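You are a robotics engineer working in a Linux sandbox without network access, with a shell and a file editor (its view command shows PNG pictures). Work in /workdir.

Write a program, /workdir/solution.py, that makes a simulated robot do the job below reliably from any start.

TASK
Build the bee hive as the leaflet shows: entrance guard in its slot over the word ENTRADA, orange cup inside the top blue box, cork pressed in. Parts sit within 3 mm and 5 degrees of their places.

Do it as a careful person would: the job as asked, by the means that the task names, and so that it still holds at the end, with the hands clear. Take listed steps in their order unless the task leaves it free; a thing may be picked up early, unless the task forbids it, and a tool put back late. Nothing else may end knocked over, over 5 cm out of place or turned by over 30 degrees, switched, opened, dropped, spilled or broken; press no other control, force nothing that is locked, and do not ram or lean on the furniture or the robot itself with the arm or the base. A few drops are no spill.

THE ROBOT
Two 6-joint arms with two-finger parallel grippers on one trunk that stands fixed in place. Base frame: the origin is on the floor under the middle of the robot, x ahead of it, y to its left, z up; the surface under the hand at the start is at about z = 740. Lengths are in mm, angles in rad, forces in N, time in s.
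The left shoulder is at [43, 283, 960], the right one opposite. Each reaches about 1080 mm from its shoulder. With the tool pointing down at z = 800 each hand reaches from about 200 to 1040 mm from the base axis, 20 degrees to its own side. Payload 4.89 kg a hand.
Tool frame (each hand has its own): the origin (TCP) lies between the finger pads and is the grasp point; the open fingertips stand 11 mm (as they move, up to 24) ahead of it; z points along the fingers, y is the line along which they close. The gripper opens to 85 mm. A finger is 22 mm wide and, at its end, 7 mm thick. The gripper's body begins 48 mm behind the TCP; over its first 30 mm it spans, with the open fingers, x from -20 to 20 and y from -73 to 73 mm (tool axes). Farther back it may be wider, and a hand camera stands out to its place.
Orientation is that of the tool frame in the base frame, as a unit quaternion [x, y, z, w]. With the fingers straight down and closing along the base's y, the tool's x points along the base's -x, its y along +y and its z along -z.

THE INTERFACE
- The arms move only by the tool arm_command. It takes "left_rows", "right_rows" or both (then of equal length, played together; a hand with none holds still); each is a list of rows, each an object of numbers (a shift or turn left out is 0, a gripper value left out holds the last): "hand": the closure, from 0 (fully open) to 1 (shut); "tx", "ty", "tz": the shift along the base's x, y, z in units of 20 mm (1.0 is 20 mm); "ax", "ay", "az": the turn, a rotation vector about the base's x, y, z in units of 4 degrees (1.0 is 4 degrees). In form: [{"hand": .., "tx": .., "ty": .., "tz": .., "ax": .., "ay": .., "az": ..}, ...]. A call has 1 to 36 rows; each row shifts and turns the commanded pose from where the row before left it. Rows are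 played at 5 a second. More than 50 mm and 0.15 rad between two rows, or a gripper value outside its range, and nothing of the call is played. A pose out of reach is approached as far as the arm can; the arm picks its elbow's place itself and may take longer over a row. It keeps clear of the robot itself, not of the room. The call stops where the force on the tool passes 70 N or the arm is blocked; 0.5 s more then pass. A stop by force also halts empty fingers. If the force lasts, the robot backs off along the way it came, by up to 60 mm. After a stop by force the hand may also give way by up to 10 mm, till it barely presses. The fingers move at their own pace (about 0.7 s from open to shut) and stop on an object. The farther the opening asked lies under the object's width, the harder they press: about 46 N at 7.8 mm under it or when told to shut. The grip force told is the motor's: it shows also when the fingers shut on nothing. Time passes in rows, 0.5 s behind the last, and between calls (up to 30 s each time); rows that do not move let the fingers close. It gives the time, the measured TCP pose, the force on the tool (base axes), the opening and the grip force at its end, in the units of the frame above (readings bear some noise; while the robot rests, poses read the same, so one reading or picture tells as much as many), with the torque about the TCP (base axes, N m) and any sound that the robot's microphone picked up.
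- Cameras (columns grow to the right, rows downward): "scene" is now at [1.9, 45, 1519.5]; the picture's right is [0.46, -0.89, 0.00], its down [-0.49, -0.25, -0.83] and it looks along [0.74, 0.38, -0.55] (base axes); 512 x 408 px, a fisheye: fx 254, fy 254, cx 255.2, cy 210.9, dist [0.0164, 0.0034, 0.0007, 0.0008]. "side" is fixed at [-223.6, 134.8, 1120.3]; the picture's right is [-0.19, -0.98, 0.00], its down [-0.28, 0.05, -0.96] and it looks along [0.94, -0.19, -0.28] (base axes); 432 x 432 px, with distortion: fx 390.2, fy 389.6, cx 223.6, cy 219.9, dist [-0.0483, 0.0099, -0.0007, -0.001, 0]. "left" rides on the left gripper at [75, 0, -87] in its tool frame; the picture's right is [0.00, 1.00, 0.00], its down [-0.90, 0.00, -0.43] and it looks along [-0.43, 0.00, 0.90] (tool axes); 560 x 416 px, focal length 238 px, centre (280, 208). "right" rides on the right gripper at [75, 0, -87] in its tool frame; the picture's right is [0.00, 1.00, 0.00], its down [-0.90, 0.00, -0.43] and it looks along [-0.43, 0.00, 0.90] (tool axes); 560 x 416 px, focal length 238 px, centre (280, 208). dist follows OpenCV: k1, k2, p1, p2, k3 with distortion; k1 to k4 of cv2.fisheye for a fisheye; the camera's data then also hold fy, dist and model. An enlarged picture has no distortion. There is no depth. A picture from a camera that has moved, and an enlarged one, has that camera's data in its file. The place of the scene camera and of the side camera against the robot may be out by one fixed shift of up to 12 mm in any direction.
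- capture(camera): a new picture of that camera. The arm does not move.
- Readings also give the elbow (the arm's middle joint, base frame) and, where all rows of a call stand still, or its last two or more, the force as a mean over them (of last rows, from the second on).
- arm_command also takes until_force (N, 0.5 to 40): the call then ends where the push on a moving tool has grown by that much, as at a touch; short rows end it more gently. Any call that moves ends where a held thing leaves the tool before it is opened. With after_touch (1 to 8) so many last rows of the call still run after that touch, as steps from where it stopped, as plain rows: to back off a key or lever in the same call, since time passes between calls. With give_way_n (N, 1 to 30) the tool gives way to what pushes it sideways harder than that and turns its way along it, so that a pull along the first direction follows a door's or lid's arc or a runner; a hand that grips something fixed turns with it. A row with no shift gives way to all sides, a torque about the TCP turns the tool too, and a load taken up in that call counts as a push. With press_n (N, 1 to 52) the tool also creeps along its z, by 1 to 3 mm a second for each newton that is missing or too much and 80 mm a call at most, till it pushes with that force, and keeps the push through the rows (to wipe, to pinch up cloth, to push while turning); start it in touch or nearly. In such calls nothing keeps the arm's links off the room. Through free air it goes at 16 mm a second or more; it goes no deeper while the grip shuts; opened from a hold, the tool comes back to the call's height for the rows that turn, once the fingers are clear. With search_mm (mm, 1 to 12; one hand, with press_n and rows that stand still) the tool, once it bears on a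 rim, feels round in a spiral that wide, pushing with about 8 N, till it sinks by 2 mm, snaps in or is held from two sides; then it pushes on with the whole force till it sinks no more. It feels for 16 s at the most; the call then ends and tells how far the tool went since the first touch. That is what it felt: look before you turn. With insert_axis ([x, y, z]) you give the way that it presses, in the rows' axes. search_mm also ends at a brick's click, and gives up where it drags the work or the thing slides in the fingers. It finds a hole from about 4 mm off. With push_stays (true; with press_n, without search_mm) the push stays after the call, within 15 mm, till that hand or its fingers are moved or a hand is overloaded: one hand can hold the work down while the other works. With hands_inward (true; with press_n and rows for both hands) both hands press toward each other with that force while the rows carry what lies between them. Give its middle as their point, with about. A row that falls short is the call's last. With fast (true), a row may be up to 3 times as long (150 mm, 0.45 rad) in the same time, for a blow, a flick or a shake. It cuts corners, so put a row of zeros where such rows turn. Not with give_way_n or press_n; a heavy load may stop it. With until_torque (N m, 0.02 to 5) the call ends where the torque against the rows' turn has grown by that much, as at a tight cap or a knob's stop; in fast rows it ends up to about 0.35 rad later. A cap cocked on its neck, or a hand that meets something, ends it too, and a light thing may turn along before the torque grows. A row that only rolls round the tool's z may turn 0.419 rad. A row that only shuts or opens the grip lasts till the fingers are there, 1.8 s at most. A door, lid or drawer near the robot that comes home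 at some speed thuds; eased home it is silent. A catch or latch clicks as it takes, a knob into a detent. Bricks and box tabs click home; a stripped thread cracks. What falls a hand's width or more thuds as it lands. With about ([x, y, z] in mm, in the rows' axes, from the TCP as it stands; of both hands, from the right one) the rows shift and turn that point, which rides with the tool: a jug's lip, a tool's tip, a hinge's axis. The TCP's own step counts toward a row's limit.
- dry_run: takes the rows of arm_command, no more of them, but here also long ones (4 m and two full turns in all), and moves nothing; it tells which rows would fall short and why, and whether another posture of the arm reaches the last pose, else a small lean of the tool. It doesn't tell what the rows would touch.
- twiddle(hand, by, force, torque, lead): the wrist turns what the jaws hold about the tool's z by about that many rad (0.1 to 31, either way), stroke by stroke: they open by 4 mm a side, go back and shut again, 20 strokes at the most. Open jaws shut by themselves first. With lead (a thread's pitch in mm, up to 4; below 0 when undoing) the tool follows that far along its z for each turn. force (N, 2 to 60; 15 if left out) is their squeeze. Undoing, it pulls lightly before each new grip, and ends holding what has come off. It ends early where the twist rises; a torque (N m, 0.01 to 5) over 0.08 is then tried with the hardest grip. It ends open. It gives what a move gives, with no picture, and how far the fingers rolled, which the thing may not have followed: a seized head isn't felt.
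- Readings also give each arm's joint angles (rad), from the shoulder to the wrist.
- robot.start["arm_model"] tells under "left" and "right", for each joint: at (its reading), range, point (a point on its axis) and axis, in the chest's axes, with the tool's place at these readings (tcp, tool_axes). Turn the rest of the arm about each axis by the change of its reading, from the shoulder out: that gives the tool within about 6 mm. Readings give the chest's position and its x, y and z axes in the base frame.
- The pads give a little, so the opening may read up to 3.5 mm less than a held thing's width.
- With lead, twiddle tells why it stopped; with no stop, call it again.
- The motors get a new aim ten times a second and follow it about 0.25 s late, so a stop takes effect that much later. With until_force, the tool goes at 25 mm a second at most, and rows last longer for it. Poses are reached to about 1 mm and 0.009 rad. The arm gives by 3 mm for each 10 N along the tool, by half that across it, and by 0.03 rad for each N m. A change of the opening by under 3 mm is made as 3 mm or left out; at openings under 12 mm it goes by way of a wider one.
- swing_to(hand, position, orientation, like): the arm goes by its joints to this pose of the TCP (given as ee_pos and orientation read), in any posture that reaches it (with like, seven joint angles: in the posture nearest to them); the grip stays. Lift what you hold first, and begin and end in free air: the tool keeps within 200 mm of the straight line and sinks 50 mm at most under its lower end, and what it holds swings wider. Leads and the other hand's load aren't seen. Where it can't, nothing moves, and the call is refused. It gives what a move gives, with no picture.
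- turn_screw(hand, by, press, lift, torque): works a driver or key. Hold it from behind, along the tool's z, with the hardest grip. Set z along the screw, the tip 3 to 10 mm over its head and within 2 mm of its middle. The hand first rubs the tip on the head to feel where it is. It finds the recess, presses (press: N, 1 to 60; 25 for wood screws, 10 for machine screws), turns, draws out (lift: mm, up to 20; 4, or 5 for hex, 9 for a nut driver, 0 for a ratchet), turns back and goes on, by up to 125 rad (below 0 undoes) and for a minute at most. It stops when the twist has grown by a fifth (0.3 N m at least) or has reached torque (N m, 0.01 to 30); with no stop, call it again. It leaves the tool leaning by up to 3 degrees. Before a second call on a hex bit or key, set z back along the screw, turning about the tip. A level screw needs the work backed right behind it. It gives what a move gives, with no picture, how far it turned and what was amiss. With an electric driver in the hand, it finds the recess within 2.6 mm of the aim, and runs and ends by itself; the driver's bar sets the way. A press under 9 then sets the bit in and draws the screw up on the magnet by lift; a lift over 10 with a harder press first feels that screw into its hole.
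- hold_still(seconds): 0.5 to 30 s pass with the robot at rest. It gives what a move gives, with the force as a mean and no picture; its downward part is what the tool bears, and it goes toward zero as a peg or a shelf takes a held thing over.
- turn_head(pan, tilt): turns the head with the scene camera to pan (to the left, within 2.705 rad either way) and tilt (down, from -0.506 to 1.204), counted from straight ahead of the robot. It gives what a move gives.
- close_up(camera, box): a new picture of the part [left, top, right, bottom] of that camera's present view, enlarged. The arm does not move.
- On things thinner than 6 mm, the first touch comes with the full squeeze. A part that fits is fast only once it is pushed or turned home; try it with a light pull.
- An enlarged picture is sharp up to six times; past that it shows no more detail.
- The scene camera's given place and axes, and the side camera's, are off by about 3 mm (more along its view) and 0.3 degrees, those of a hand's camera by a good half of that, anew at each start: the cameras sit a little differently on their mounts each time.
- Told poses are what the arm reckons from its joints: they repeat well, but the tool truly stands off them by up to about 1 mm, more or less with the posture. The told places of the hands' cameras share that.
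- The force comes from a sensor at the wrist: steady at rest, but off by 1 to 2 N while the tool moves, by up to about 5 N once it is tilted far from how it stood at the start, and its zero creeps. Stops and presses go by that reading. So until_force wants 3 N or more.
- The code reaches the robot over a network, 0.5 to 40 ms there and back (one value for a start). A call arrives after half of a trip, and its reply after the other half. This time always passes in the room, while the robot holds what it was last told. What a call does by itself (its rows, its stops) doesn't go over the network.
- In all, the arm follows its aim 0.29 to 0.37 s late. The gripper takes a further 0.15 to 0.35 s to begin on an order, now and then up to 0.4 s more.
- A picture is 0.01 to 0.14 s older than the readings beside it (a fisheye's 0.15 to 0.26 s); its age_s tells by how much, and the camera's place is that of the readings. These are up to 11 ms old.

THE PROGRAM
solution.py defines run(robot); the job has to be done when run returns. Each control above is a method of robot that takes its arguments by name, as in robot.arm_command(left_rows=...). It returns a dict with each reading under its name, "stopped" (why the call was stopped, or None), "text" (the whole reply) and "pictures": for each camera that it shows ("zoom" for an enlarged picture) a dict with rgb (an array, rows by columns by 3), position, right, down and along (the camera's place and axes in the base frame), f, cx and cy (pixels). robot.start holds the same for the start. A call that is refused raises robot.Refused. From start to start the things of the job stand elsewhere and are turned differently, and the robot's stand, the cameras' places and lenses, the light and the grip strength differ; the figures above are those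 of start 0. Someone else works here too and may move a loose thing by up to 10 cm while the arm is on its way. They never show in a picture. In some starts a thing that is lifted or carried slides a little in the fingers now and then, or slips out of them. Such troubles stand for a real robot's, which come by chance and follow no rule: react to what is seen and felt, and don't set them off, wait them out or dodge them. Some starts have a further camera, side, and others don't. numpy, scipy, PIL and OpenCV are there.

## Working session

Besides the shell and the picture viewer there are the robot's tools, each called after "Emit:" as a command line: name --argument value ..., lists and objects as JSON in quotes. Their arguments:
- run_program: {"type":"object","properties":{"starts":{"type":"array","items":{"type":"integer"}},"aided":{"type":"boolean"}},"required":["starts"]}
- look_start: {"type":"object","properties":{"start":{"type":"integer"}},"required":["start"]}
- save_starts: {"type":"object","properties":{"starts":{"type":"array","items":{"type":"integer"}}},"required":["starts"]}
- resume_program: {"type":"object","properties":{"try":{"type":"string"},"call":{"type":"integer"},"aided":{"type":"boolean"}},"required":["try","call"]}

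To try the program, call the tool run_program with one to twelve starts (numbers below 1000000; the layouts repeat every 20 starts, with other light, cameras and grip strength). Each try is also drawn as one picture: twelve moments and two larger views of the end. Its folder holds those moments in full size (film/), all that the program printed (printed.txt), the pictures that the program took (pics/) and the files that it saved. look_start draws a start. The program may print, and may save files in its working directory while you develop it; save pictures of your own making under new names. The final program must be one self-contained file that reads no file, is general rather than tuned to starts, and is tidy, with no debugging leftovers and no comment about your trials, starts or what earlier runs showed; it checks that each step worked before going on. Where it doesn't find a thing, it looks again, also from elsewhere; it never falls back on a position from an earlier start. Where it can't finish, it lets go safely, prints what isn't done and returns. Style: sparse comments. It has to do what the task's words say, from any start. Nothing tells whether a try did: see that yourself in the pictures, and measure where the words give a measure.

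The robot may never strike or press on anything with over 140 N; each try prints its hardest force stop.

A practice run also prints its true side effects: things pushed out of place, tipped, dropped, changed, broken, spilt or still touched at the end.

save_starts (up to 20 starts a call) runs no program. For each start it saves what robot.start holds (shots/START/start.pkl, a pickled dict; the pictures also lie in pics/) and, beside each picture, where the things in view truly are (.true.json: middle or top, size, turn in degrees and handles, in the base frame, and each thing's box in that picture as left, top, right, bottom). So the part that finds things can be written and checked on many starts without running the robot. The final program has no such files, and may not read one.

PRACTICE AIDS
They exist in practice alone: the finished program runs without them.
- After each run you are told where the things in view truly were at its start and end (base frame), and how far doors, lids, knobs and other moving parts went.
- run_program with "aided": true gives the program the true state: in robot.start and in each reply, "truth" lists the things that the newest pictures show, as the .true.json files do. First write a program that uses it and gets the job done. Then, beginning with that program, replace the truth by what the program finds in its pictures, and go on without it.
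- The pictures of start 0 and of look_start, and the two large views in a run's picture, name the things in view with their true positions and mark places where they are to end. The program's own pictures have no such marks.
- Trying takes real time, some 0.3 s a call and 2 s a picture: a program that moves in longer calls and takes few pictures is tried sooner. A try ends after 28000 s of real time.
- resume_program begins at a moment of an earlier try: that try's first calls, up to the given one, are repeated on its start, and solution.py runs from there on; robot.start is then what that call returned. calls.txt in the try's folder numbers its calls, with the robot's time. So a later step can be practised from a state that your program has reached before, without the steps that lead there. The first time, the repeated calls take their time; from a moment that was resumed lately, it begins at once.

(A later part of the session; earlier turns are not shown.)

```bash
cd /workdir && sed -n 390,760p src/80_job.py
```

```text
        thing, measured_by = step.thing, None
        for count in range(5):
            if thing.pose is None or thing.lost or (thing.shape is YELLOW and not thing.front_seen):
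                self.seek(thing)
            plan = self.plan_staging(step, thing.shape.rests[0]) if aside else self.choose(step)
            trace("plan", thing.shape.name, plan, thing.pose)  #D
            if plan is None:
                self.make_room(thing)
                continue
            if plan.later is None and step is not self.current:
                return None
            hand, grasp, expected = plan.hand, plan.grasp, thing.pose
            on_hive = thing.fallen and np.linalg.norm((thing.middle - self.base.middle)[:2]) < 70 + thing.shape.radius
            if plan.later is None and measured_by is not hand and (thing.shape.small or not on_hive):
                self.measure_parent(step, plan)
                measured_by = hand
            self.reach(hand, plan.start, grasp.opening)
            if not self.examine(hand, thing, 150):
                continue
            distance, angle = difference(thing.pose, expected)
            way = self.planner(thing).way_in(hand, thing, grasp)
            if distance < 15 and angle < 10 and way and self.take(hand, thing, grasp, way, trusting=count > 2):
                if plan.later is None and measured_by is not hand:
                    self.measure_parent(step, plan)
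                return plan
        if thing.shape.small and not thing.lost and not self.is_seated(step):
            self.drag(thing)
        raise Trouble("it could not be taken")

    def make_room(self, thing):
        """For a part that the fingers cannot get round: moves a loose neighbour away, or draws it into the open."""
        thing.lost, own = True, Solids([(thing.shape, thing.pose)])
        for step in self.to_do():
            other = step.thing
            if (other is not thing and other.pose is not None and not step.put_aside
                    and own.room_for(other.shape, other.pose) < 25
                    and (other.shape.small or np.abs(carry(inverse(other.pose), thing.middle)[:2]).max() > OUTER)):
                step.put_aside = True
                plan = self.pick(step, aside=True)
                self.put_down(plan.hand, plan.goal, plan.grasp.opening)
                return
        self.drag(thing)

    def drag(self, thing):
        found = self.planner(thing).drag(self.hands, thing) if thing.shape.small else None
        if found is None:
            raise Trouble("no way to take it")
        hand, pose, shift = found
        trace("drag", thing.shape.name, hand.name, lean(pose), shift)  #D
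        over = self.planner(thing).over(thing.shape, thing.pose, pose, 0)
        self.reach(hand, over, 0)
        if hand.follow([shifted(pose, 8 * Z)], 4, until_force=5):
            self.lower(hand, shifted(pose, -3 * Z), 3)
        hand.follow([hand.pose] * 4 + [shifted(hand.pose, shift)], 3, press_n=8, insert_axis=[0, 0, -1])
        trace("dragged", hand.pose[:3, 3] - pose[:3, 3], hand.force)  #D
        hand.rise(over[2, 3] - hand.pose[2, 3], 6)
        thing.pose, thing.fallen = shifted(thing.pose, shift), True
        self.reach(hand, hand.park, 60)

    def take(self, hand, thing, grasp, way, trusting):
        """From over a part: feels down, checks that it is still there, grips and lifts it."""
        expected = thing.pose
        if hand.follow(way[:1], 10) and (hand.follow(way[1:], 4, until_force=5) or difference(hand.pose, way[-1])[0] < 2):
            view = self.look(hand, thing.middle, max(45, 1.2 * thing.shape.radius))
            fit = refine(view, thing.shape, thing.pose, self.world.solids(thing), self.world.slack(thing.shape, thing.pose), 4)
            trace("between", thing.shape.name, fit, thing.pose, view=view)  #D
            confirmed = (fit.good or fit.crisp) and misfit(thing.shape, fit.pose, expected)[0] < 5
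            if confirmed or trusting:
                thing.pose = fit.pose if confirmed else expected
                hand.set_opening(grasp.squeeze)
                trace("grip", hand.opening, hand.readings[hand.name + "_grip_force"], hand.force)  #D
                if grasp.entry is not grasp.pose:
                    self.prise(hand, thing, grasp)
                    return True
                if hand.grips(grasp.width):
                    hand.load, hand.width = thing, grasp.width
                    hand.hold = inverse(view.tool) @ thing.pose
                    hand.hold[1, 3] -= (hand.hold @ grasp.pose)[1, 3]
                    thing.placed = thing.fallen = False
                    if thing.shape is CORK:
                        self.readings["snapped"] = False
                    if not hand.rise(20, 5):
                        raise Trouble("it did not come up")
                    self.measure_held(hand)
                    return True
                hand.set_opening(grasp.opening)
        hand.follow([pose for pose in way[-2::-1] if pose[2, 3] > hand.pose[2, 3]], 12)
        return False

    def prise(self, hand, thing, grasp):
        """Lifts a part that is pinched aslant, and finds at what angle it has settled in the fingers."""
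        hand.rise(75, 4)
        hand.set_opening(grasp.squeeze)
        view, others = self.look(hand), self.world.solids(thing)
        starts = [view.tool @ inverse(between(grasp.entry, grasp.pose, share)) for share in np.linspace(0, 1, 9)]
        fit = max((refine(view, thing.shape, start, others, FREE_SLACK, 10) for start in starts), key=lambda f: f.evidence)
        trace("prise", thing.shape.name, fit, starts[0], hand.opening, view=view, axes=view.tool[:3, :3])  #D
        hand.load, hand.width, hand.hold = thing, max(hand.opening + 1, grasp.width), inverse(view.tool) @ fit.pose
        self.measure_held(hand)

    def lower(self, hand, seat, force=6.0):
        """Feels down towards a pose; gives how high over it the hand was stopped."""
        hand.follow([shifted(seat, -4 * Z)], 1.3, until_force=force)
        trace("lower", hand.pose[:3, 3] - seat[:3, 3], hand.force, hand.readings[hand.name + "_wrist_torque"])  #D
        return hand.pose[2, 3] - seat[2, 3]

    def release(self, hand, opening, pose):
        thing, planner = hand.load, self.planner(hand.load)
        hand.let_go(opening)
        thing.pose = pose
        hand.follow(planner.way_out(hand, thing.shape, pose, hand.pose, opening)
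                    or [planner.over(thing.shape, pose, hand.pose, opening)], 8)

    def put_down(self, hand, goal, opening):
        self.travel(hand, shifted(goal, (LOOSE_HEIGHT + 10) * Z) @ inverse(hand.hold))
        self.review(self.look(hand), hand.load)
        self.measure_held(hand)
        seat = goal @ inverse(hand.hold)
        if not hand.follow([shifted(seat, 7 * Z)], 4, until_force=4) or self.lower(hand, seat, 3) > 5:
            hand.rise(LOOSE_HEIGHT)
            raise Trouble("something is in the way on the table")
        hand.load.fallen = not hand.load.shape.small and goal[2, 2] < 0.9
        self.release(hand, opening, goal)

    def insert(self, hand, step, plan):
        """Carries the load over its place, measures both, and feels it in."""
        thing = step.thing
        twin = inverse(self.goal(step)) @ plan.goal
        twin = min(thing.shape.twins, key=lambda t: difference(t, twin)[1])

        def seat(nudge=(0, 0)):
            return self.goal(step) @ frame((*nudge, 0)) @ twin @ inverse(hand.hold)

        rim = step.parent.shape.height - step.place[2, 3]
        self.bring(hand, shifted(seat(), max(step.over + 16, rim + 12) * Z))
        for nudge in NUDGES:
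            for _ in range(4):
                if not hand.follow([shifted(seat(nudge), step.over * Z)], 3, until_force=8):
                    hand.rise(8, 3)
                hold = hand.hold
                view = self.measure_held(hand)
                if thing.shape.small:
                    self.measure_fixed(hand, view, step.parent, 2)
                distance, angle = misfit(thing.shape, hand.hold, hold)
                if distance < 1 and angle < 1.5:
                    break
            if thing.shape is GUARD:
                seated = self.slide_guard(hand, step, seat(nudge), plan.grasp)
            else:
                hand.follow([shifted(seat(nudge), (step.over - 2) * Z)], 2)
                height = self.lower(hand, seat(nudge))
                seated = self.push_cork_in(hand, seat(nudge), height) if thing.shape is CORK else height < 2.0
            if seated:
                if thing.shape not in (GUARD, CORK):
                    self.centre(hand, step)
                self.release(hand, plan.grasp.opening, self.goal(step) @ twin)
                return
            hand.follow([shifted(hand.pose, (seat()[2, 3] + step.over - hand.pose[2, 3]) * Z)], 3)
        raise Trouble("it does not go in")

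    def centre(self, hand, step):
        """Uses the play of a seated part to bring it towards the hive's axis."""
        place = self.goal(step)[:3, 3]
        aim = place + np.clip(self.axis_for.get(hand, place) - place, -1.0, 1.0)
        for _ in range(3):
            miss = (aim - (hand.pose @ hand.hold)[:3, 3]) * [1, 1, 0]
            trace("centre", miss, aim - place, hand.force)  #D
            if np.linalg.norm(miss) < 0.35:
                break
            hand.follow([shifted(hand.pose, miss)])

    def slide_guard(self, hand, step, seat, grasp):
        """Brings the guard's lower edge to the wall and slides it down the wall into the rails."""
        goal = self.goal(step)
        tipped = goal @ turn(X, 2) @ inverse(goal) @ seat
        strain, drop = self.planner(step.thing).release(hand, tipped, grasp, step.most_drop + 2)
        if strain == np.inf:
            raise Trouble("the fingers hold it too low")
        way = [shifted(tipped, goal[:3, :3] @ (0, y, z)) for y, z in ((-2, step.over - 2), (-2, 31), (0.8, 29.5), (0.8, drop))]
        if hand.follow(way[:3], 2, until_force=6):
            hand.follow(way[3:], 1.3, until_force=5)
        trace("guard", drop, hand.pose[:3, 3] - way[3][:3, 3], hand.force)  #D
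        return hand.pose[2, 3] - seat[2, 3] < min(drop + 3, 21)

    def push_cork_in(self, hand, seat, height):
        if height > 9.3:
            return False
        hand.command([{"tz": 0.0}] * 12, press_n=25, insert_axis=[0, 0, -1])
        trace("cork", hand.pose[:3, 3] - seat[:3, 3], hand.force, "heard" in hand.readings["text"])  #D
        return hand.pose[2, 3] - seat[2, 3] < 7

    def press(self, step):
        """Pushes a part home from above with the shut fingertips."""
        thing = step.thing
        forces = (20, 36, 46, 52) if thing.shape is CORK else (12,)
        top, planner = carry(thing.pose, thing.shape.height * Z), self.planner(thing)
        poses = [(hand, frame(top) @ turn(Z, yaw) @ turn(Y, -tilt) @ DOWN @ frame(-Z * fingertip(0)))
                 for hand in self.hands for yaw in range(0, 360, 15) for tilt in (0, 6, 12)]
        hand, pose = min(poses, key=lambda p: planner.strain(p[0], shifted(p[1], 4 * Z), 0) + lean(p[1]) / 6
                         + difference(p[0].pose, p[1])[0] / 300 + difference(p[0].pose, p[1])[1] / 200)
        self.reach(hand, shifted(pose, 28 * Z), 0)
        hand.follow([shifted(pose, 8 * Z)], 4, until_force=6)
        self.lower(hand, pose, 4)
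        for push in forces:
            if not self.readings["snapped"]:
                hand.command([{"tz": 0.0}] * 10, press_n=push, push_stays=True)
        hand.command([{"tz": 0.0}] * 8, press_n=4)
        trace("press", hand.pose[:3, 3] - pose[:3, 3], hand.force, "heard" in hand.readings["text"])  #D
        hand.follow([shifted(pose, 35 * Z)], 5)
        hand.set_opening(60)
        return hand

    def check(self, hand, step):
        """Looks whether a part sits in its place, and again from other sides if it seems not to."""
        thing, shape, small = step.thing, step.thing.shape, step.thing.shape.small
        others, expected, thing.lost = self.world.solids(thing), thing.pose, True
        slack = np.array([1.2, 1.2, 4, 2, 2, 3] if small else [3, 3, 4, 2, 2, 3])
        vantages = self.planner().vantages([hand], thing, self.world.placed(thing), distances=(0.9, 1.3))
        for count in range(3):
            if count or hand.preview(hand.pose).edges(shape, expected, others)[4] < 0.6:
                self.visit(vantages)
            view = self.look(hand, thing.middle, max(70, 1.3 * shape.radius))
            fit = refine(view, shape, expected, others, slack, 6)
            if small:
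                self.measure_fixed(hand, view, step.parent, 4)
            trace("check", shape.name, fit, self.goal(step), view=view, axes=self.goal(step)[:3, :3])  #D
            if fit.sure or fit.crisp:
                thing.pose, thing.seen_by, thing.lost = fit.pose, hand, False
                distance, angle = misfit(shape, fit.pose, self.goal(step))
                thing.placed = distance < 2.3 and angle < (4 if small else 1.5)
            if thing.placed:
                thing.pose = upright(fit.pose)
                break
            vantages = [(h, pose) for h, pose in vantages if angle_between(pose[:3, 0], hand.pose[:3, 0]) > 40]
        thing.fallen = not thing.placed
        if thing.placed and shape is CORK and not self.readings["snapped"]:
            thing.placed = False
            raise Trouble("it has not snapped home")

    # ------------------------------------------------------------ the whole

    def is_seated(self, step):
        """Whether a part is down in its place, though perhaps not quite home."""
        thing = step.thing
        if thing.pose is None or thing.lost or not (step.parent.placed or step.parent is self.base):
            return False
        off = carry(inverse(self.goal(step)), thing.middle) - thing.shape.middle
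        angle = misfit(thing.shape, thing.pose, self.goal(step))[1]
        if thing.shape in (GUARD, CORK):
            return math.hypot(*off[:2]) < 5 and off[2] < (20 if thing.shape is GUARD else 8) and angle < 12
        return np.linalg.norm(off) < 2.3 and angle < (4 if thing.shape.small else 1.5)

    def move_part(self, step):
        """Takes a step's part and sets it in its place, or on a better spot of the table."""
        thing = step.thing
        if thing.pose is None or thing.lost:
            self.seek(thing)
        if self.is_seated(step) and (thing.shape is not GUARD or step.tries % 3):
            hand = self.press(step) if thing.shape in (GUARD, CORK) else step.parent.seen_by
        else:
            plan = self.pick(step)
            if plan is None:
                return
            if plan.later is not None:
                self.put_down(plan.hand, plan.goal, plan.grasp.opening)
                return
            self.insert(plan.hand, step, plan)
            hand = self.press(step) if thing.shape is CORK and not self.readings["snapped"] else plan.hand
        self.check(hand, step)

    def recover(self):
        """Frees the hands after trouble."""
        for hand in self.hands:
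            thing = hand.load
            if thing and hand.grips(hand.width):
                try:
                    self.lay_aside(hand)
                except self.mishaps:
                    hand.follow([shifted(hand.pose, Z * (self.world.level - hand.pose[2, 3]))], 4, until_force=4)
            if hand.load:
                pose = hand.pose @ hand.hold
                fall = self.world.solids(thing).sink(carry(pose, thing.shape.points), self.world.level).min()
                self.release(hand, hand.width + 15, shifted(pose, -fall * Z))
                thing.lost = thing.fallen = True

    def lay_aside(self, hand):
        thing, opening = hand.load, hand.width + 15
        planner = self.planner(thing)
        goals = [frame(spot) @ turn(Z, yaw) @ rest @ twin for spot in self.free_spots(thing, hand)
                 for yaw in range(0, 360, 30) for rest in thing.shape.rests for twin in thing.shape.twins]
        strains = [planner.strain(hand, goal @ inverse(hand.hold), opening) for goal in goals]
        if min(strains, default=np.inf) == np.inf:
            raise Trouble("no place to lay it")
        self.put_down(hand, goals[np.argmin(strains)], opening)

    def attempt(self, step):
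        try:
            self.move_part(step)
        except self.mishaps as trouble:
            print(f"{step.thing.shape.name}: {trouble}")
            trace("TROUBLE", step.thing.shape.name, trouble)  #D
            self.recover()

    def prepare(self):
        """Finds everything from the head, and makes sure of the base with the hand cameras."""
        for hand in self.hands:
            hand.follow([hand.park])
        while self.base.seen_by is None:
            self.base.pose = None
            views = self.survey(self.world.things)
            if self.base.pose is None or len(self.base.not_at) == 3:
                raise Trouble("the base is nowhere to be seen")
            self.base.not_at.append(self.base.pose[:3, 3])
            self.world.map_table(views)
            for hand in self.hands:
                self.calibrate(hand)
        for thing in self.world.things:
            thing.lost = thing.shape.small

    def look_ahead(self):
        """Fetches small parts out of corners that the growing hive would shut off."""
        for step in self.steps[self.steps.index(self.current) + 1:]:
            thing = step.thing
            if thing.shape.small and not thing.placed and thing.vetted is not thing.pose:
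                self.attempt(step)
                thing.vetted = thing.pose

    def build(self):
        self.prepare()
        while self.to_do():
            step = self.current = self.to_do()[0]
            if step.tries == TRIES:
                raise Trouble(f"the {step.thing.shape.name} could not be put in its place")
            step.tries += 1
            self.look_ahead()
            self.attempt(step)
            if step.thing.placed:
                print(f"{step.thing.shape.name}: in its place")

    def to_do(self):
        return [step for step in self.steps if not step.thing.placed]

    def withdraw(self):
        self.recover()
        for hand in self.hands:
            try:
                self.park(hand)
            except self.mishaps:
                hand.rise(60)


def run(robot):
    job = Job(robot)
    try:
        job.build()
    except job.mishaps as trouble:
        print("Stopped:", trouble)
    finally:
        job.withdraw()
    if job.to_do():
        print("Not done:", ", ".join(step.thing.shape.name for step in job.to_do()))
```

```bash
cd /workdir && cat src/20_vision.py
```

```text
# ---------------------------------------------------------------- vision

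# Colours against the table's: log red/green and log green/blue, their spread, and
# the span of log brightness.
TINTS = {
    BASE: ((-0.03, 0.11), 0.06, (0.0, 9)),
    YELLOW: ((-0.03, 0.70), 0.17, (-9, 9)),
    GREEN: ((-0.72, 0.0), 0.20, (-9, 9)),
    BLUE: ((-0.60, -0.60), 0.20, (-9, 9)),
    LID: ((0.46, -0.19), 0.14, (-9, 9)),
    CUP: ((0.24, 0.33), 0.13, (-9, 9)),
    CORK: ((-0.03, 0.115), 0.05, (-0.7, 9)),
    GUARD: ((-0.22, -0.21), 0.10, (-0.2, 9)),
    BLOCK: ((0.01, -0.07), 0.08, (-9, -0.17)),
    LEAFLET: ((-0.23, -0.22), 0.10, (0.0, 9)),
}


def log_colours(rgb):
    level = np.log(cv2.GaussianBlur(rgb.astype(np.float32), (0, 0), 0.9) + 6)
    return np.dstack([level[..., 0] - level[..., 1], level[..., 1] - level[..., 2], level[..., 1]])


def sample(image, pixels):
    pixels = np.asarray(pixels, np.float32)
    return cv2.remap(image, pixels[..., 0], pixels[..., 1], cv2.INTER_LINEAR, borderMode=cv2.BORDER_REPLICATE)


def camera_pose(picture):
    axes = Rotation.from_matrix(np.c_[picture["right"], picture["down"], picture["along"]])
    return frame(picture["position"], axes.as_matrix())


class View:
    """One picture with its camera; spheres are the robot's own pieces that may be in the way."""

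    def __init__(self, picture, correction=LEVEL, spheres=np.zeros((0, 4))):
        self.pose = camera_pose(picture) @ correction
        self.f, self.centre = picture["f"], np.array([picture["cx"], picture["cy"]]) - 0.5
        self.size, self.spheres, self.likenesses = 2 * self.centre + 1, spheres, {}
        if "rgb" in picture:
            self.size = np.array(picture["rgb"].shape[1::-1])
            self.rgb = picture["rgb"]  #D
            self.image = cv2.GaussianBlur(picture["rgb"].astype(np.float32), (0, 0), 0.7)
            self.colours = log_colours(picture["rgb"])
            self.glare = np.clip((self.image[..., :2] - 212) / 28, 0, 1)

    def table_colour(self, middle):
        """The commonest brown round a point of the table."""
        offsets = np.arange(-300, 301, 5.0)
        points = middle + np.dstack([*np.meshgrid(offsets, offsets), np.zeros((len(offsets),) * 2)])
        colours, glare = (sample(image, self.project(points))[self.in_frame(points)] for image in (self.colours, self.glare))
        weights = (colours[:, 2] > 3.8) * (1.05 - glare[:, 0]) * colours[:, 0] * colours[:, 1]
        counts, a, b = np.histogram2d(*colours[:, :2].T, [52, 65], [[0.06, 0.58], [0.05, 0.70]], weights=weights)
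        i, j = np.unravel_index(cv2.GaussianBlur(counts, (0, 0), 2).argmax(), counts.shape)
        return np.array([a[i], b[j]]) + 0.005

    def balance(self, brown):
        """Makes all colours relative to the table's."""
        self.brown = brown  #D
        self.colours -= np.float32([*brown, 0])
        table = np.linalg.norm(self.colours[..., :2], axis=2) < 0.04
        self.colours[..., 2] -= np.median(self.colours[table, 2]) if table.mean() > 0.02 else 4.7
        return self

    @property
    def eye(self):
        return self.pose[:3, 3]

    def project(self, points):
        local = (np.asarray(points, float) - self.eye) @ self.pose[:3, :3]
        return self.f * local[..., :2] / np.maximum(local[..., 2:], 1.0) + self.centre

    def scale(self, point):
        """Pixels to the mm at a point."""
        return self.f / max((point - self.eye) @ self.pose[:3, 2], 1.0)

    def in_frame(self, points, border=3):
        pixels = self.project(points)
        return (pixels > border).all(-1) & (pixels < self.size - 1 - border).all(-1)

    def shows(self, points, others):
        """Which points lie in the picture, not behind other things or the robot."""
        shown = self.in_frame(points) & ~others.hide(points, self.eye, -0.05)
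        if len(self.spheres):
            rays, centres = points - self.eye, self.spheres[:, :3] - self.eye
            depth = unit(rays) @ centres.T
            miss = (centres ** 2).sum(1) - depth ** 2
            ahead = (depth > 0) & (depth < np.linalg.norm(rays, axis=1)[:, None])
            shown &= ~(ahead & (miss < (self.spheres[:, 3] + 0.4) ** 2)).any(1)
        return shown

    def edges(self, shape, pose, others):
        """Model edge points in sight: place, pixel, normal in the picture, tag; and the share in sight."""
        eye = carry(inverse(pose), self.eye)
        points, tangents, tags = shape.outline(eye)
        facing = ~own_solids(shape).hide(points, eye)
        points, tangents, tags = carry(pose, points[facing]), tangents[facing] @ pose[:3, :3].T, tags[facing]
        keep = self.shows(points, others)
        points, pixels = points[keep], self.project(points[keep])
        normals = unit(self.project(points + 0.1 * tangents[keep]) - pixels)[:, ::-1] * [1, -1]
        return points, pixels, normals, tags[keep], keep.sum() / max(len(keep), 1)

    def likeness(self, shape):
        """From 0 to 1: how much each pixel looks like the shape. Shade deepens a paint, glare bleaches it."""
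        if shape not in self.likenesses:
            tint, spread, (dark, bright) = TINTS[shape]
            tint, hue, light = np.float32(tint), self.colours[..., :2], self.colours[..., 2]
            depth = np.clip(hue @ tint / (tint @ tint), 1, 1 if shape in (GUARD, LEAFLET, BLOCK) else 2)
            miss = depth[..., None] * tint - hue
            miss -= np.clip(miss, 0, self.glare * np.float32([0.3, 0.1 + 0.3 * tint[1].clip(0)]))
            lit = np.clip(np.minimum(light - dark, bright - light) / 0.15 + 0.5, 0, 1)
            self.likenesses[shape] = np.exp(-(miss ** 2).sum(2) / (spread * depth) ** 2 / 2) * lit
        return self.likenesses[shape]

    def likeness_at(self, shape, points):
        return float(sample(self.likeness(shape), self.project(points)[None]).mean())

    def likeness_round(self, shape, pose):
        """How much the picture looks like a shape just outside the shape's outline."""
        hull = cv2.convexHull(np.float32(self.project(carry(pose, shape.points))))[:, 0]
        hull = np.vstack([hull, hull[:1]])
        length = np.r_[0, np.linalg.norm(np.diff(hull, axis=0), axis=1).cumsum()]
        ring = np.array([np.interp(np.linspace(0, length[-1], 40), length, axis) for axis in hull.T]).T
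        ring += unit(ring - ring.mean(0)) * (2 + 2.5 * self.scale(pose[:3, 3]))
        return float(sample(self.likeness(shape), ring[None]).mean())

    def profiles(self, pixels, normals, reach):
        """Colours across edges at half-pixel steps, averaged along them."""
        steps = np.arange(-reach - 1, reach + 1.01, 0.5)
        across = pixels[:, None] + steps[:, None] * normals[:, None]
        along = (normals[:, ::-1] * [1, -1])[:, None]
        return steps, sum(sample(self.image, across + k * along) for k in (-1.5, -0.5, 0.5, 1.5)) / 4

    def steps_near(self, pixels, normals, reach):
        """Offsets and weights of the strongest colour steps across each edge point."""
        steps, profile = self.profiles(pixels, normals, reach)
        slope = np.linalg.norm(profile[:, 2:] - profile[:, :-2], axis=2)
        a, b, c = slope[:, :-2], slope[:, 1:-1], slope[:, 2:]
        offsets = steps[2:-2] + 0.25 * (a - c) / np.minimum(a - 2 * b + c, -1e-6)
        weights = np.where((b >= a) & (b > c), np.clip((b - 2.0) / 4, 0, 1) * b ** 0.3 / 2, 0)
        best = np.argsort(-weights, axis=1)[:, :4]
        return np.take_along_axis(offsets, best, 1), np.take_along_axis(weights, best, 1)


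@functools.cache
def own_solids(shape):
    return Solids([(shape, LEVEL)])


def lit_skin(shape, pose, eye):
    """Points of a shape's surface that face both the eye and the sky."""
    solids, up = own_solids(shape), pose[2, :3]
    skin = shape.skin[solids.gaps(balls(shape.skin - up, 0), 1) < -0.3]
    return skin[~solids.hide(skin, carry(inverse(pose), eye)) & ~solids.hide(skin, 1000 * up, -1.5)]


class Fit:
    """A pose and how well a picture bears it out."""

    def __init__(self, view, shape, pose, others):
        self.shape, self.pose, self.expected, self.favour = shape, pose, False, 1.0
        self.possible = not shape.small or others.room_for(shape, pose) > -5.5
        _, pixels, normals, tags, self.in_sight = view.edges(shape, pose, others)
        self.edge = self.colour = self.spill = self.evidence = self.rails = 0.0
        if len(pixels) < 8:
            self.in_sight = 0.0
            return
        tolerance = max(1.0, 0.35 * view.scale(pose[:3, 3]))
        offsets, weights = view.steps_near(pixels, normals, 2 * tolerance + 1)
        support = np.minimum(weights * 1.5, 1) * np.exp(-(offsets / tolerance) ** 4 / 2)
        hit = support.max(1)
        self.rails = float((hit[tags == "rail"] - 0.5).sum())
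        seam = tags == "seam"
        if seam.any():
            steps, profile = view.profiles(pixels[seam], normals[seam], 2 + tolerance)
            shade = np.log(profile.sum(2) + 10)
            dip = np.minimum(shade[:, 0], shade[:, -1]) - shade[:, np.abs(steps) <= tolerance].min(1)
            hit[seam] = np.clip(dip / 0.05, 0, 1)
        crowd = np.exp(-((pixels[:, None] - pixels) ** 2).sum(2) / 4).sum(1)
        weight = np.where(tags == "weak", 0.4, 1.0) / crowd
        self.edge = float(np.average(hit, weights=np.where(seam, 1e-6, weight)))
        self.evidence = float(((hit - 0.6) * weight).sum()) * 1.25
        skin = carry(pose, lit_skin(shape, pose, view.eye))
        skin = skin[view.shows(skin, others)]
        if len(skin):
            self.colour = view.likeness_at(shape, skin)
        if shape in (GUARD, CORK):
            self.spill = view.likeness_round(shape, pose)
            self.colour *= 1 - self.spill

    @property
    def good(self):
        return (self.possible and self.in_sight > 0.25 and self.edge > 0.55
                and (self.colour > 0.3 or self.expected and self.crisp))

    @property
    def sure(self):
        return self.good and self.edge + 0.15 * self.colour > 0.76

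    @property
    def crisp(self):
        """The edges alone leave no doubt, whatever the shade does to the colour."""
        return self.in_sight > 0.25 and self.edge > 0.82

    @property
    def certain(self):
        return self.good and self.edge > 0.85 and self.in_sight > 0.5 and self.spill < 0.15

    @property
    def merit(self):
        if not self.good:
            return self.edge + self.colour - 100
        trust = 1.15 if self.expected else self.favour * min(1.0, 0.4 + self.colour)
        return (self.evidence + 5) * trust * (1 - self.spill)


def refine(view, shape, pose, others, slack, reach, axes=np.eye(3)):
    """Pulls a pose onto the picture's edges within reach mm.

    slack is how far it may be off in mm and degrees along and about the three axes.
    """
    prior = np.diag(1 / np.r_[slack[:3], np.radians(slack[3:])] ** 2)
    total = np.zeros(6)
    scale = view.scale(carry(pose, shape.middle))
    finest = max(0.8, 0.25 * scale)
    widths = np.maximum(np.array([0.55, 0.3, 0.12, 0]) * min(reach * scale, 60), finest)
    for width, next_width in zip(widths, [*widths[1:], finest]):
        points, pixels, normals, tags, _ = view.edges(shape, pose, others)
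        if len(points) < 8:
            break
        middle = carry(pose, shape.middle)
        offsets, weights = view.steps_near(pixels, normals, 2 * width + 1)
        weights *= np.select([tags == "seam", tags == "weak"], [0, 0.4], 1)[:, None]
        local = (points - view.eye) @ view.pose[:3, :3]
        pull = np.c_[normals, -(normals * local[:, :2]).sum(1) / local[:, 2]] * view.f / local[:, 2:]
        pull = pull @ view.pose[:3, :3].T
        jacobian = np.c_[pull @ axes, np.cross(points - middle, pull) @ axes]
        step = np.zeros(6)
        for sigma in np.geomspace(width, next_width, 5):
            trust = weights * np.exp(-((offsets - (jacobian @ step)[:, None]) / sigma) ** 2 / 2)
            mass = trust.sum(1) + 1e-9
            weighted = jacobian.T * mass / (mass + 0.25) / (sigma ** 2 + finest ** 2)
            step = np.linalg.solve(weighted @ jacobian + prior,
                                   weighted @ ((trust * offsets).sum(1) / mass) - prior @ total)
        total += step
        pose = frame(middle + axes @ step[:3], spin(axes @ step[3:])) @ frame(-middle) @ pose
    return Fit(view, shape, pose, others)


FREE_SLACK = np.array([8, 8, 8, 6, 6, 8])


def flat_slack(shape, pose, rise):
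    """How far off a thing on a level top may be; the cup on its side lies a little aslant."""
    tilt = 4 if shape is CUP and shape.rolls(pose) else 0.1
    return np.array([15, 15, rise, tilt, tilt, 15])


def best_reading(view, fit, others):
    """Of the turns of a part that look nearly the same, the one that the picture speaks for."""
    fits = [fit] + [Fit(view, fit.shape, fit.pose @ other, others) for other in fit.shape.lookalikes[1:]]
    return max(fits, key=lambda f: f.merit + 1.5 * (f is fit))


def match_near(view, shape, spot, others, span, rise=0.5, fallen=False):
    """Searches all turns and ways of resting within span mm of a spot on a level surface."""
    cell = max(1.0, shape.radius / (18 if fallen else 32))
    middle = spot + shape.middle
    zoom = min(1.0, 1 / (cell * view.scale(middle)))
    pitch = max(1, round(1.5 * cell * zoom * view.scale(middle)))
    far = math.ceil(span * view.scale(middle) * zoom / pitch)
    half = int(1.7 * shape.radius * view.scale(middle) * zoom) + far * pitch + 4
    corner = view.project(middle) - half / zoom
    grid = np.dstack(np.meshgrid(*[np.arange(2 * half + 1)] * 2)) / zoom + corner
    blur = max(0.3, 0.45 / zoom)
    chip = sample(cv2.GaussianBlur(view.image, (0, 0), blur), grid)
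    tint = sample(cv2.GaussianBlur(view.likeness(shape), (0, 0), blur), grid)
    gx, gy = (cv2.Sobel(chip, cv2.CV_32F, *order) / 8 for order in ((1, 0), (0, 1)))
    strength = np.sqrt((gx * gx + gy * gy).sum(2))
    response = []
    for a in np.arange(12) * np.pi / 12:
        across = np.linalg.norm(gx * math.cos(a) + gy * math.sin(a), axis=2)
        across = np.float32((across / (strength + 1e-3)) ** 4 * across / (across + 9))
        response.append(cv2.GaussianBlur(cv2.dilate(across, np.ones((pitch + 1 - pitch % 2,) * 2)), (0, 0), 0.7))
    response = np.array(response)
    shifts = np.array(list(itertools.product(range(-far, far + 1), repeat=2))) * pitch

    def cells(pixels):
        index = np.clip(np.rint((pixels - corner) * zoom).astype(int)[:, None] + shifts, 0, 2 * half)
        return index[..., 1], index[..., 0]

    found, nothing = [], Solids([])
    for rest in shape.tumbles if fallen else shape.rests:
        if shape.round:
            yaws = [0] if abs(rest[2, 2]) > 0.99 else range(0, 360, 15)
        elif fallen:
            yaws = range(0, 360, 12)
        else:
            yaws = np.arange(0, 360 // (len(shape.twins) * len(shape.lookalikes)), 12 if shape is GUARD else 4.5)
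        for yaw in np.add.outer(yaws, [0, 90, 180, 270] if shape is BASE else [0]).ravel():
            pose = frame(spot) @ turn(Z, yaw) @ rest
            _, pixels, normals, tags, _ = view.edges(shape, pose, nothing)
            skin = lit_skin(shape, pose, view.eye)
            if len(pixels) < 8 or not len(skin):
                continue
            use = (tags != "seam") & (tags != "rail")
            bins = np.rint(np.arctan2(normals[use, 1], normals[use, 0]) * 12 / np.pi).astype(int) % 12
            score = response[(bins[:, None], *cells(pixels[use]))].mean(0)
            score *= 0.3 + tint[cells(view.project(carry(pose, skin)))].mean(0)
            found.append((score.max(), pose, shifts[score.argmax()] / zoom))
    fits, reach = [], max(2.5 * cell, 3 / view.scale(middle))

    def settle(pose):
        return refine(view, shape, pose, others, FREE_SLACK if fallen else flat_slack(shape, pose, rise), reach)

    for _, pose, shift in sorted(found, key=lambda f: -f[0])[:30 if fallen else 12 if shape is GUARD else 5]:
        centre = carry(pose, shape.middle)
        ray = view.pose[:3, :3] @ np.r_[(view.project(centre) + shift - view.centre) / view.f, 1]
        pose = shifted(pose, view.eye + ray * (centre - view.eye)[2] / ray[2] - centre)
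        fits.append(settle(refine(view, shape, pose, others, 2 * FREE_SLACK, reach).pose if fallen else pose))
    if fits and (fallen or shape.round):
        best = max(fits, key=lambda f: f.merit)
        fits += [settle(best.pose @ other) for other in shape.near_likes]
    return max((best_reading(view, fit, others) for fit in fits), key=lambda f: f.merit, default=None)


def search(view, shape, others, level, centre, span, rise=0.5, count=1, fallen=False):
    """Looks for a shape at centre and within span mm of it; if it has fallen, also aslant or on other things."""
    spots = [np.r_[centre[:2], level]] if span < 300 and view.in_frame(centre) else []
    if fallen and spots:
        around = centre + np.array(list(itertools.product((-12, 12), (-12, 12), [25])))
        heights = np.r_[centre[2] - shape.height / 2, around[:, 2] - others.sink(around, level)]
        for height in np.sort(heights):
            if height > spots[-1][2] + 6:
                ray = centre - view.eye
                spots.append(centre + ray * (height + shape.height / 3 - centre[2]) / ray[2] - Z * shape.height / 3)
    if span:
        cell = max(3.0, shape.radius / 12)
        offsets = np.arange(-span, span + 1, cell)
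        table = np.dstack([*np.meshgrid(centre[0] + offsets, centre[1] + offsets), np.full((len(offsets),) * 2, level)])
        spots += tinted_spots(view, shape, others, table, cell)[:count + (1 if fallen else 4)]
        if fallen:
            heights = np.float32([400 - others.sink(row + 400 * Z, level) for row in table])
            heights = cv2.dilate(heights, np.ones((1 if shape.small else 13,) * 2))
            tops = tinted_spots(view, shape, others, table + heights[..., None] * Z, cell)
            spots += [spot for spot in tops if spot[2] > level + 4][:count + 1]
    fits = [match_near(view, shape, spot, others, 0.5 * shape.radius + 8, rise, fallen) for spot in spots]
    fits = [fit for fit in fits if fit and fit.good and is_borne(shape, fit.pose, others, level, 4 + 2 * rise + 6 * fallen)]
    if fallen:
        fits = [fit for fit in fits if (others.room_for(shape, fit.pose) < 6 if shape.small
                                        else shape.lowest(fit.pose) > level - 4 - 4 * rise)]
        for fit in fits:
            fit.favour = 0.85
    return sorted(fits, key=lambda f: -f.merit * f.colour)


def is_borne(shape, pose, others, level, slack):
    """Whether a shape would lie on the table or on another part; nothing stays on the steep leaflet."""
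    parts = Solids([(other, place) for other, place in others.placed if other is not LEAFLET])
    return abs(min(parts.room_for(shape, pose), shape.lowest(pose) - level)) < slack


def tinted_spots(view, shape, others, ground, cell):
    """Points of a grid over which a picture has a patch of the shape's colour, the strongest first."""
    points = ground + 0.6 * shape.height * Z
    tint = sample(view.likeness(shape), view.project(points)) * view.in_frame(points, 0)
    busy = np.flatnonzero(tint > 0.05)
    for chunk in np.array_split(busy, len(busy) // 3000 + 1):
        tint.flat[chunk[others.hide(points.reshape(-1, 3)[chunk], view.eye, 5.0)]] = 0
    sigma = 0.5 * shape.radius / cell
    blob = cv2.GaussianBlur(tint, (0, 0), sigma)
    least = max(0.05, 0.25 * blob.max())
    if shape.small:
        blob, least = blob - 2.3 * cv2.GaussianBlur(tint, (0, 0), 2.5 * sigma), 0.012
    peaks = np.argwhere((blob >= cv2.dilate(blob, np.ones((2 * round(1.5 * sigma) + 1,) * 2))) & (blob > least))
    return [ground[i, j] for i, j in sorted(peaks, key=lambda p: -blob[tuple(p)])]


def find_leaflet(views, near):
    """The stand of the leaflet near a point of the table: white inside its rim and not outside."""
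    rim, along = LEAFLET.points[::2], LEAFLET.tangents[::2]
    inward = rim.mean(0) - rim
    inward = unit(inward - along * (inward * along).sum(1, keepdims=True))
    best = (0.0, near, heading(near) - 90)
    for step, count, turns in ((24, 20, 12), (8, 5, 4), (2.5, 4, 4)):
        _, centre, middle_yaw = best
        offsets = np.arange(-count, count + 1) * step
        spots = centre + np.array(list(itertools.product(offsets, offsets, [0])))
        whites = [cv2.GaussianBlur(v.likeness(LEAFLET), (0, 0), 0.4 * step * v.scale(near)) for v in views]
        best = (0.0, centre, middle_yaw)
        for yaw in middle_yaw + np.arange(-turns, turns + 1) * step / 4:
            inside, outside = (carry(turn(Z, yaw), rim + k * (0.7 * step + 2) * inward) + spots[:, None] for k in (1, -1))
            score = sum(((sample(white, v.project(inside)) - sample(white, v.project(outside))) * v.in_frame(outside)).mean(1)
                        for v, white in zip(views, whites))
            best = max(best, (score.max(), spots[score.argmax()], yaw), key=lambda b: b[0])
    return frame(best[1]) @ turn(Z, best[2]) if best[0] > 0.25 else None
```

```bash
cd /workdir && cat src/90_debug.py | sed -n 60,190p; cat dev/ed.py; cat dev/q2.py | head -60; ls runs | tail -20
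```

```text
    def __init__(self, robot):
        self._r, self.start, self.Refused, self.log = robot, robot.start, robot.Refused, [("start", {}, robot.start)]

    def __getattr__(self, name):
        def call(**k):
            _CALLS[0] += 1
            r = getattr(self._r, name)(**k)
            self.log.append((name, k, r if len(self.log) < 14 else {a: b for a, b in r.items() if a != "pictures"}))
            return r
        return call


def run(robot):
    global _SAVE
    _SAVE = True
    spy = _Spy(robot)
    try:
        _run(spy)
    finally:
        _pk.dump(spy.log, open("log.pkl", "wb"))
        _pk.dump(_VIEWS, open("views.pkl", "wb"))
        import resource
        trace("peak MB", resource.getrusage(0).ru_maxrss // 1024)


# practice only: let go of parts on purpose, to exercise the recovery
_DROPS = {}
_bring, _follow = Job.bring, Hand.follow


def _test_bring(self, hand, goal):
    if "random" in _DROPS:
        rng = np.random.default_rng(int(self.robot.start["pictures"]["left"]["rgb"].sum()))
        share, high = _DROPS.pop("random")
        for s in (YELLOW, GUARD, GREEN, BLUE, CUP, LID, CORK):
            if rng.random() < share:
                _DROPS[s.name] = [float(rng.uniform(0.4, 2)) if rng.random() < high else -float(rng.uniform(0.2, 1))]
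    left = _DROPS.get("scatter", {})
    if left.get(hand.load.shape.name):
        left[hand.load.shape.name] -= 1
        rng = np.random.default_rng(int(self.robot.start["pictures"]["left"]["rgb"].sum()) + _CALLS[0])
        planner, shape = self.planner(hand.load), hand.load.shape
        for _ in range(200):
            spot = self.base.pose[:3, 3] + (rng.uniform(-110, 90), rng.uniform(-260, 260), 0)
            if "behind" in _DROPS:
                spot = self.base.pose[:3, 3] + (rng.uniform(88, 115), rng.uniform(-60, 60), 0)
            pose = goal @ hand.hold
            pose = shifted(pose, spot - carry(pose, shape.middle))
            pose = shifted(pose, Z * (self.world.level + rng.uniform(72, 100) - shape.lowest(pose)))
            tool = pose @ inverse(hand.hold)
            near = planner.solids.room_for(shape, shifted(pose, -65 * Z))
            if "behind" in _DROPS:
                tool = shifted(tool, Z * rng.uniform(0, 130))
                near = 0
            if (-8 < near < 20 and planner.solids.room_for(shape, pose) > 12 and planner.strain(hand, tool, hand.width + 5) < 8
                    and planner.route(hand, tool) is not None):
                self.travel(hand, tool)
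                hand.set_opening(hand.width + 5)
                trace("DROP", shape.name, carry(pose, shape.middle))
                raise Trouble("let go on purpose")
    todo = _DROPS.get(hand.load.shape.name)
    if todo:
        where = todo.pop(0)
        poses = [hand.pose] + [p for leg in self.planner(hand.load).delivery(hand, goal) for p in leg]
        poses = [between(a, b, k / n) for a, b in zip(poses, poses[1:]) for n in [1 + int(difference(a, b)[0] / 15)] for k in range(1, n + 1)]
        hand.follow(poses[:max(1, round(len(poses) * (-where / 2 if where < 0 else 0.5 + where / 4)))])
        hand.set_opening(hand.width + 5)
        trace("DROP", hand.load.shape.name, where, carry(hand.pose @ hand.hold, hand.load.shape.middle))
        raise Trouble("let go on purpose")
    _bring(self, hand, goal)


Job.bring = _test_bring
_attempt = Job.attempt


def _test_attempt(self, step):
    _attempt(self, step)
    if _DROPS and step is self.current and step.tries > 2 and getattr(step, "free", 0) < 8:
        step.free = getattr(step, "free", 0) + 1
        step.tries -= 1


Job.attempt = _test_attempt


_choose, _slots = Job.choose, SPARE_GRASPS[BLUE]


def _test_choose(self, step):
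    thing, shape = step.thing, step.thing.shape
    if shape.name not in _DROPS.get("flip", []):
        return _choose(self, step)
    if thing.pose[2, 2] < -0.8:
        _DROPS["flip"].remove(shape.name)
        SPARE_GRASPS[BLUE] = _slots
        trace("FLIPPED", shape.name)
        step.tries, step.free = 1, 8
        return _choose(self, step)
    step.tries = 1
    if shape is BLUE:
        SPARE_GRASPS[BLUE] = [g for g in floor_grasps(BLUE) if 25 < lean(turn(X, 180) @ g.pose) < 35]
    over = resting(shape, turn(X, 180))
    rests = [resting(shape, turn(X, 108))] if shape is LID else [over] if thing.pose[2, 2] < 0.5 else shape.sides[:3]
    now, start = self.planner(thing), thing.pose
    rng = np.random.default_rng(int(self.robot.start["pictures"]["left"]["rgb"].sum()))
    spots = self.free_spots(thing, min(now.holds(self.hands, thing), key=lambda h: h[0])[1])
    for spot in spots:
        for yaw in rng.permutation(24) * 15:
            for rest in rests:
                staged = frame(spot) @ turn(Z, yaw) @ rest
                plan = now.transfer(self.hands, thing, [staged @ t for t in shape.twins])
                if plan and plan.cost < 12:
                    ok = True
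                    if shape is not LID and rest is not over:
                        thing.pose = staged
                        ok = now.transfer(self.hands, thing, [frame(spot) @ turn(Z, y) @ over for y in range(0, 360, 15)])
                        ok, thing.pose = ok and ok.cost < 12, start
                    if ok:
                        plan.later = 0
                        return plan
    trace("CANNOT FLIP", shape.name)
    SPARE_GRASPS[BLUE] = _slots
    _DROPS["flip"].remove(shape.name)
    return _choose(self, step)


Job.choose = _test_choose
def sub(f,*pairs):
    f='/workdir/src/'+f; s=open(f).read()
    for a,b in zip(pairs[::2],pairs[1::2]):
        assert s.count(a)==1,(s.count(a),a)
        s=s.replace(a,b)
    open(f,'w').write(s)
def swap(f,start,end,new):
    f='/workdir/src/'+f; s=open(f).read(); a=s.index(start); b=s.index(end,a+1) if end else len(s)
    open(f,'w').write(s[:a]+new+s[b:])
# small parts fallen round the hive: is there a plan, and can every leg of it be routed?
exec(open('/workdir/dev/p1.py').read().split("if __name__")[0])
from multiprocessing import Pool
def put(job,hand,pose,opening):
    job.readings[hand.name+'_ee_pos']=pose[:3,3].tolist(); job.readings[hand.name+'_orientation']=Rotation.from_matrix(pose[:3,:3]).as_quat().tolist()
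    job.readings[hand.name+'_finger_gap']=opening
def fake(job):
    for h in job.hands:
        put(job,h,h.park,60)
        def follow(poses,step=40,h=h,**k):
            if len(poses): put(job,h,poses[-1],h.opening)
            return True
        h.follow=follow; h.set_opening=lambda o,h=h: put(job,h,h.pose,o)
def one(seed):
    rng=np.random.default_rng(seed); L=sorted(RUNS)[seed%len(RUNS)]
    job=offline(RUNS[L]); fake(job); n=[5,7,5,7,1][rng.integers(5)]; step=advance(job,n); thing=step.thing; shape=thing.shape
    others=job.world.solids(thing)
    for _ in range(1000):
        a=rng.uniform(0,2*np.pi); r=rng.uniform(75,190); rest=shape.rests[rng.integers(len(shape.rests))]
        pose=frame(job.base.pose[:3,3]+[r*np.cos(a),r*np.sin(a),0])@turn(Z,rng.uniform(0,360))@rest
        if others.room_for(shape,shifted(pose,2*Z))>0.5 and job.world.inland(pose[:3,3])>30: break
    thing.pose=pose; thing.lost=False; thing.fallen=True
    tag=f"{seed} L{L} {shape.name} {np.round(pose[:3,3]-job.base.pose[:3,3]).tolist()} t{angle_between(pose[:3,2],Z):.0f}"
    t0=time.time(); story=[]
    try:
        for _ in range(6):
            what='choose'; plan=job.choose(step)
            if plan is None:
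                found=job.planner(thing).drag(job.hands,thing)
                if not found: return tag,'NO PLAN',story,time.time()-t0
                hand,p,shift=found; what='to drag'; story.append('drag')
                over=job.planner(thing).over(shape,thing.pose,p,0)
                if hasattr(job,'reach'): job.reach(hand,over,0)
                else: job.travel(hand,over); hand.set_opening(0)
                put(job,hand,shifted(over,shift),0); thing.pose=shifted(thing.pose,shift); what='look after drag'; job.reach(hand,hand.park,60)
                job.visit(job.planner(thing).vantages(job.hands,thing,job.world.placed(thing),distances=(210/(60+0.8*shape.radius),)))
                continue
            hand,g=plan.hand,plan.grasp; what='to start'
            if hasattr(job,'reach'): job.reach(hand,plan.start,g.opening)
            else: job.travel(hand,plan.start); hand.set_opening(g.opening)
            put(job,hand,shifted(thing.pose@g.pose,20*Z),g.width); hand.load,hand.width,hand.hold=thing,g.width,inverse(g.pose)
            if plan.later is None:
                what='bring'; G=shifted(plan.goal@g.pose,max(step.over+16,step.parent.shape.height-step.place[2,3]+12)*Z); job.bring(hand,G); story.append('in')
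                return tag,'ok',story,time.time()-t0
            what='to stage'; job.travel(hand,shifted(plan.goal,(LOOSE_HEIGHT+10)*Z)@g.pose); story.append('stage')
            put(job,hand,plan.goal@g.pose,g.opening); job.release(hand,g.opening,plan.goal)
        return tag,'LOOP',story,time.time()-t0
    except Trouble as e:
        return tag,f'FAIL {what}: {e}',story,time.time()-t0
if __name__=='__main__':
    seeds=range(int(sys.argv[1]),int(sys.argv[2])) if len(sys.argv)>2 else [int(s) for s in sys.argv[1].split(',')]
    with Pool(2) as p: R=p.map(one,seeds,1)
    for r in R:
        if r[1]!='ok' or len(seeds)<30: print(*r[:3],f'{r[3]:.0f}s')
    print(collections.Counter(r[1] for r in R),'time mean',np.mean([r[3] for r in R]),'max',max(r[3] for r in R))
027_start1005
027_start1008
027_start1012
027_start1013
027_start1018
028_start1002
028_start1008
028_start1009
028_start1014
028_start1016
028_start1017
029_start1019
029_start1020
029_start1021
029_start1022
029_start1023
029_start1024
030_start1020
031_start1003
031_start1004
```

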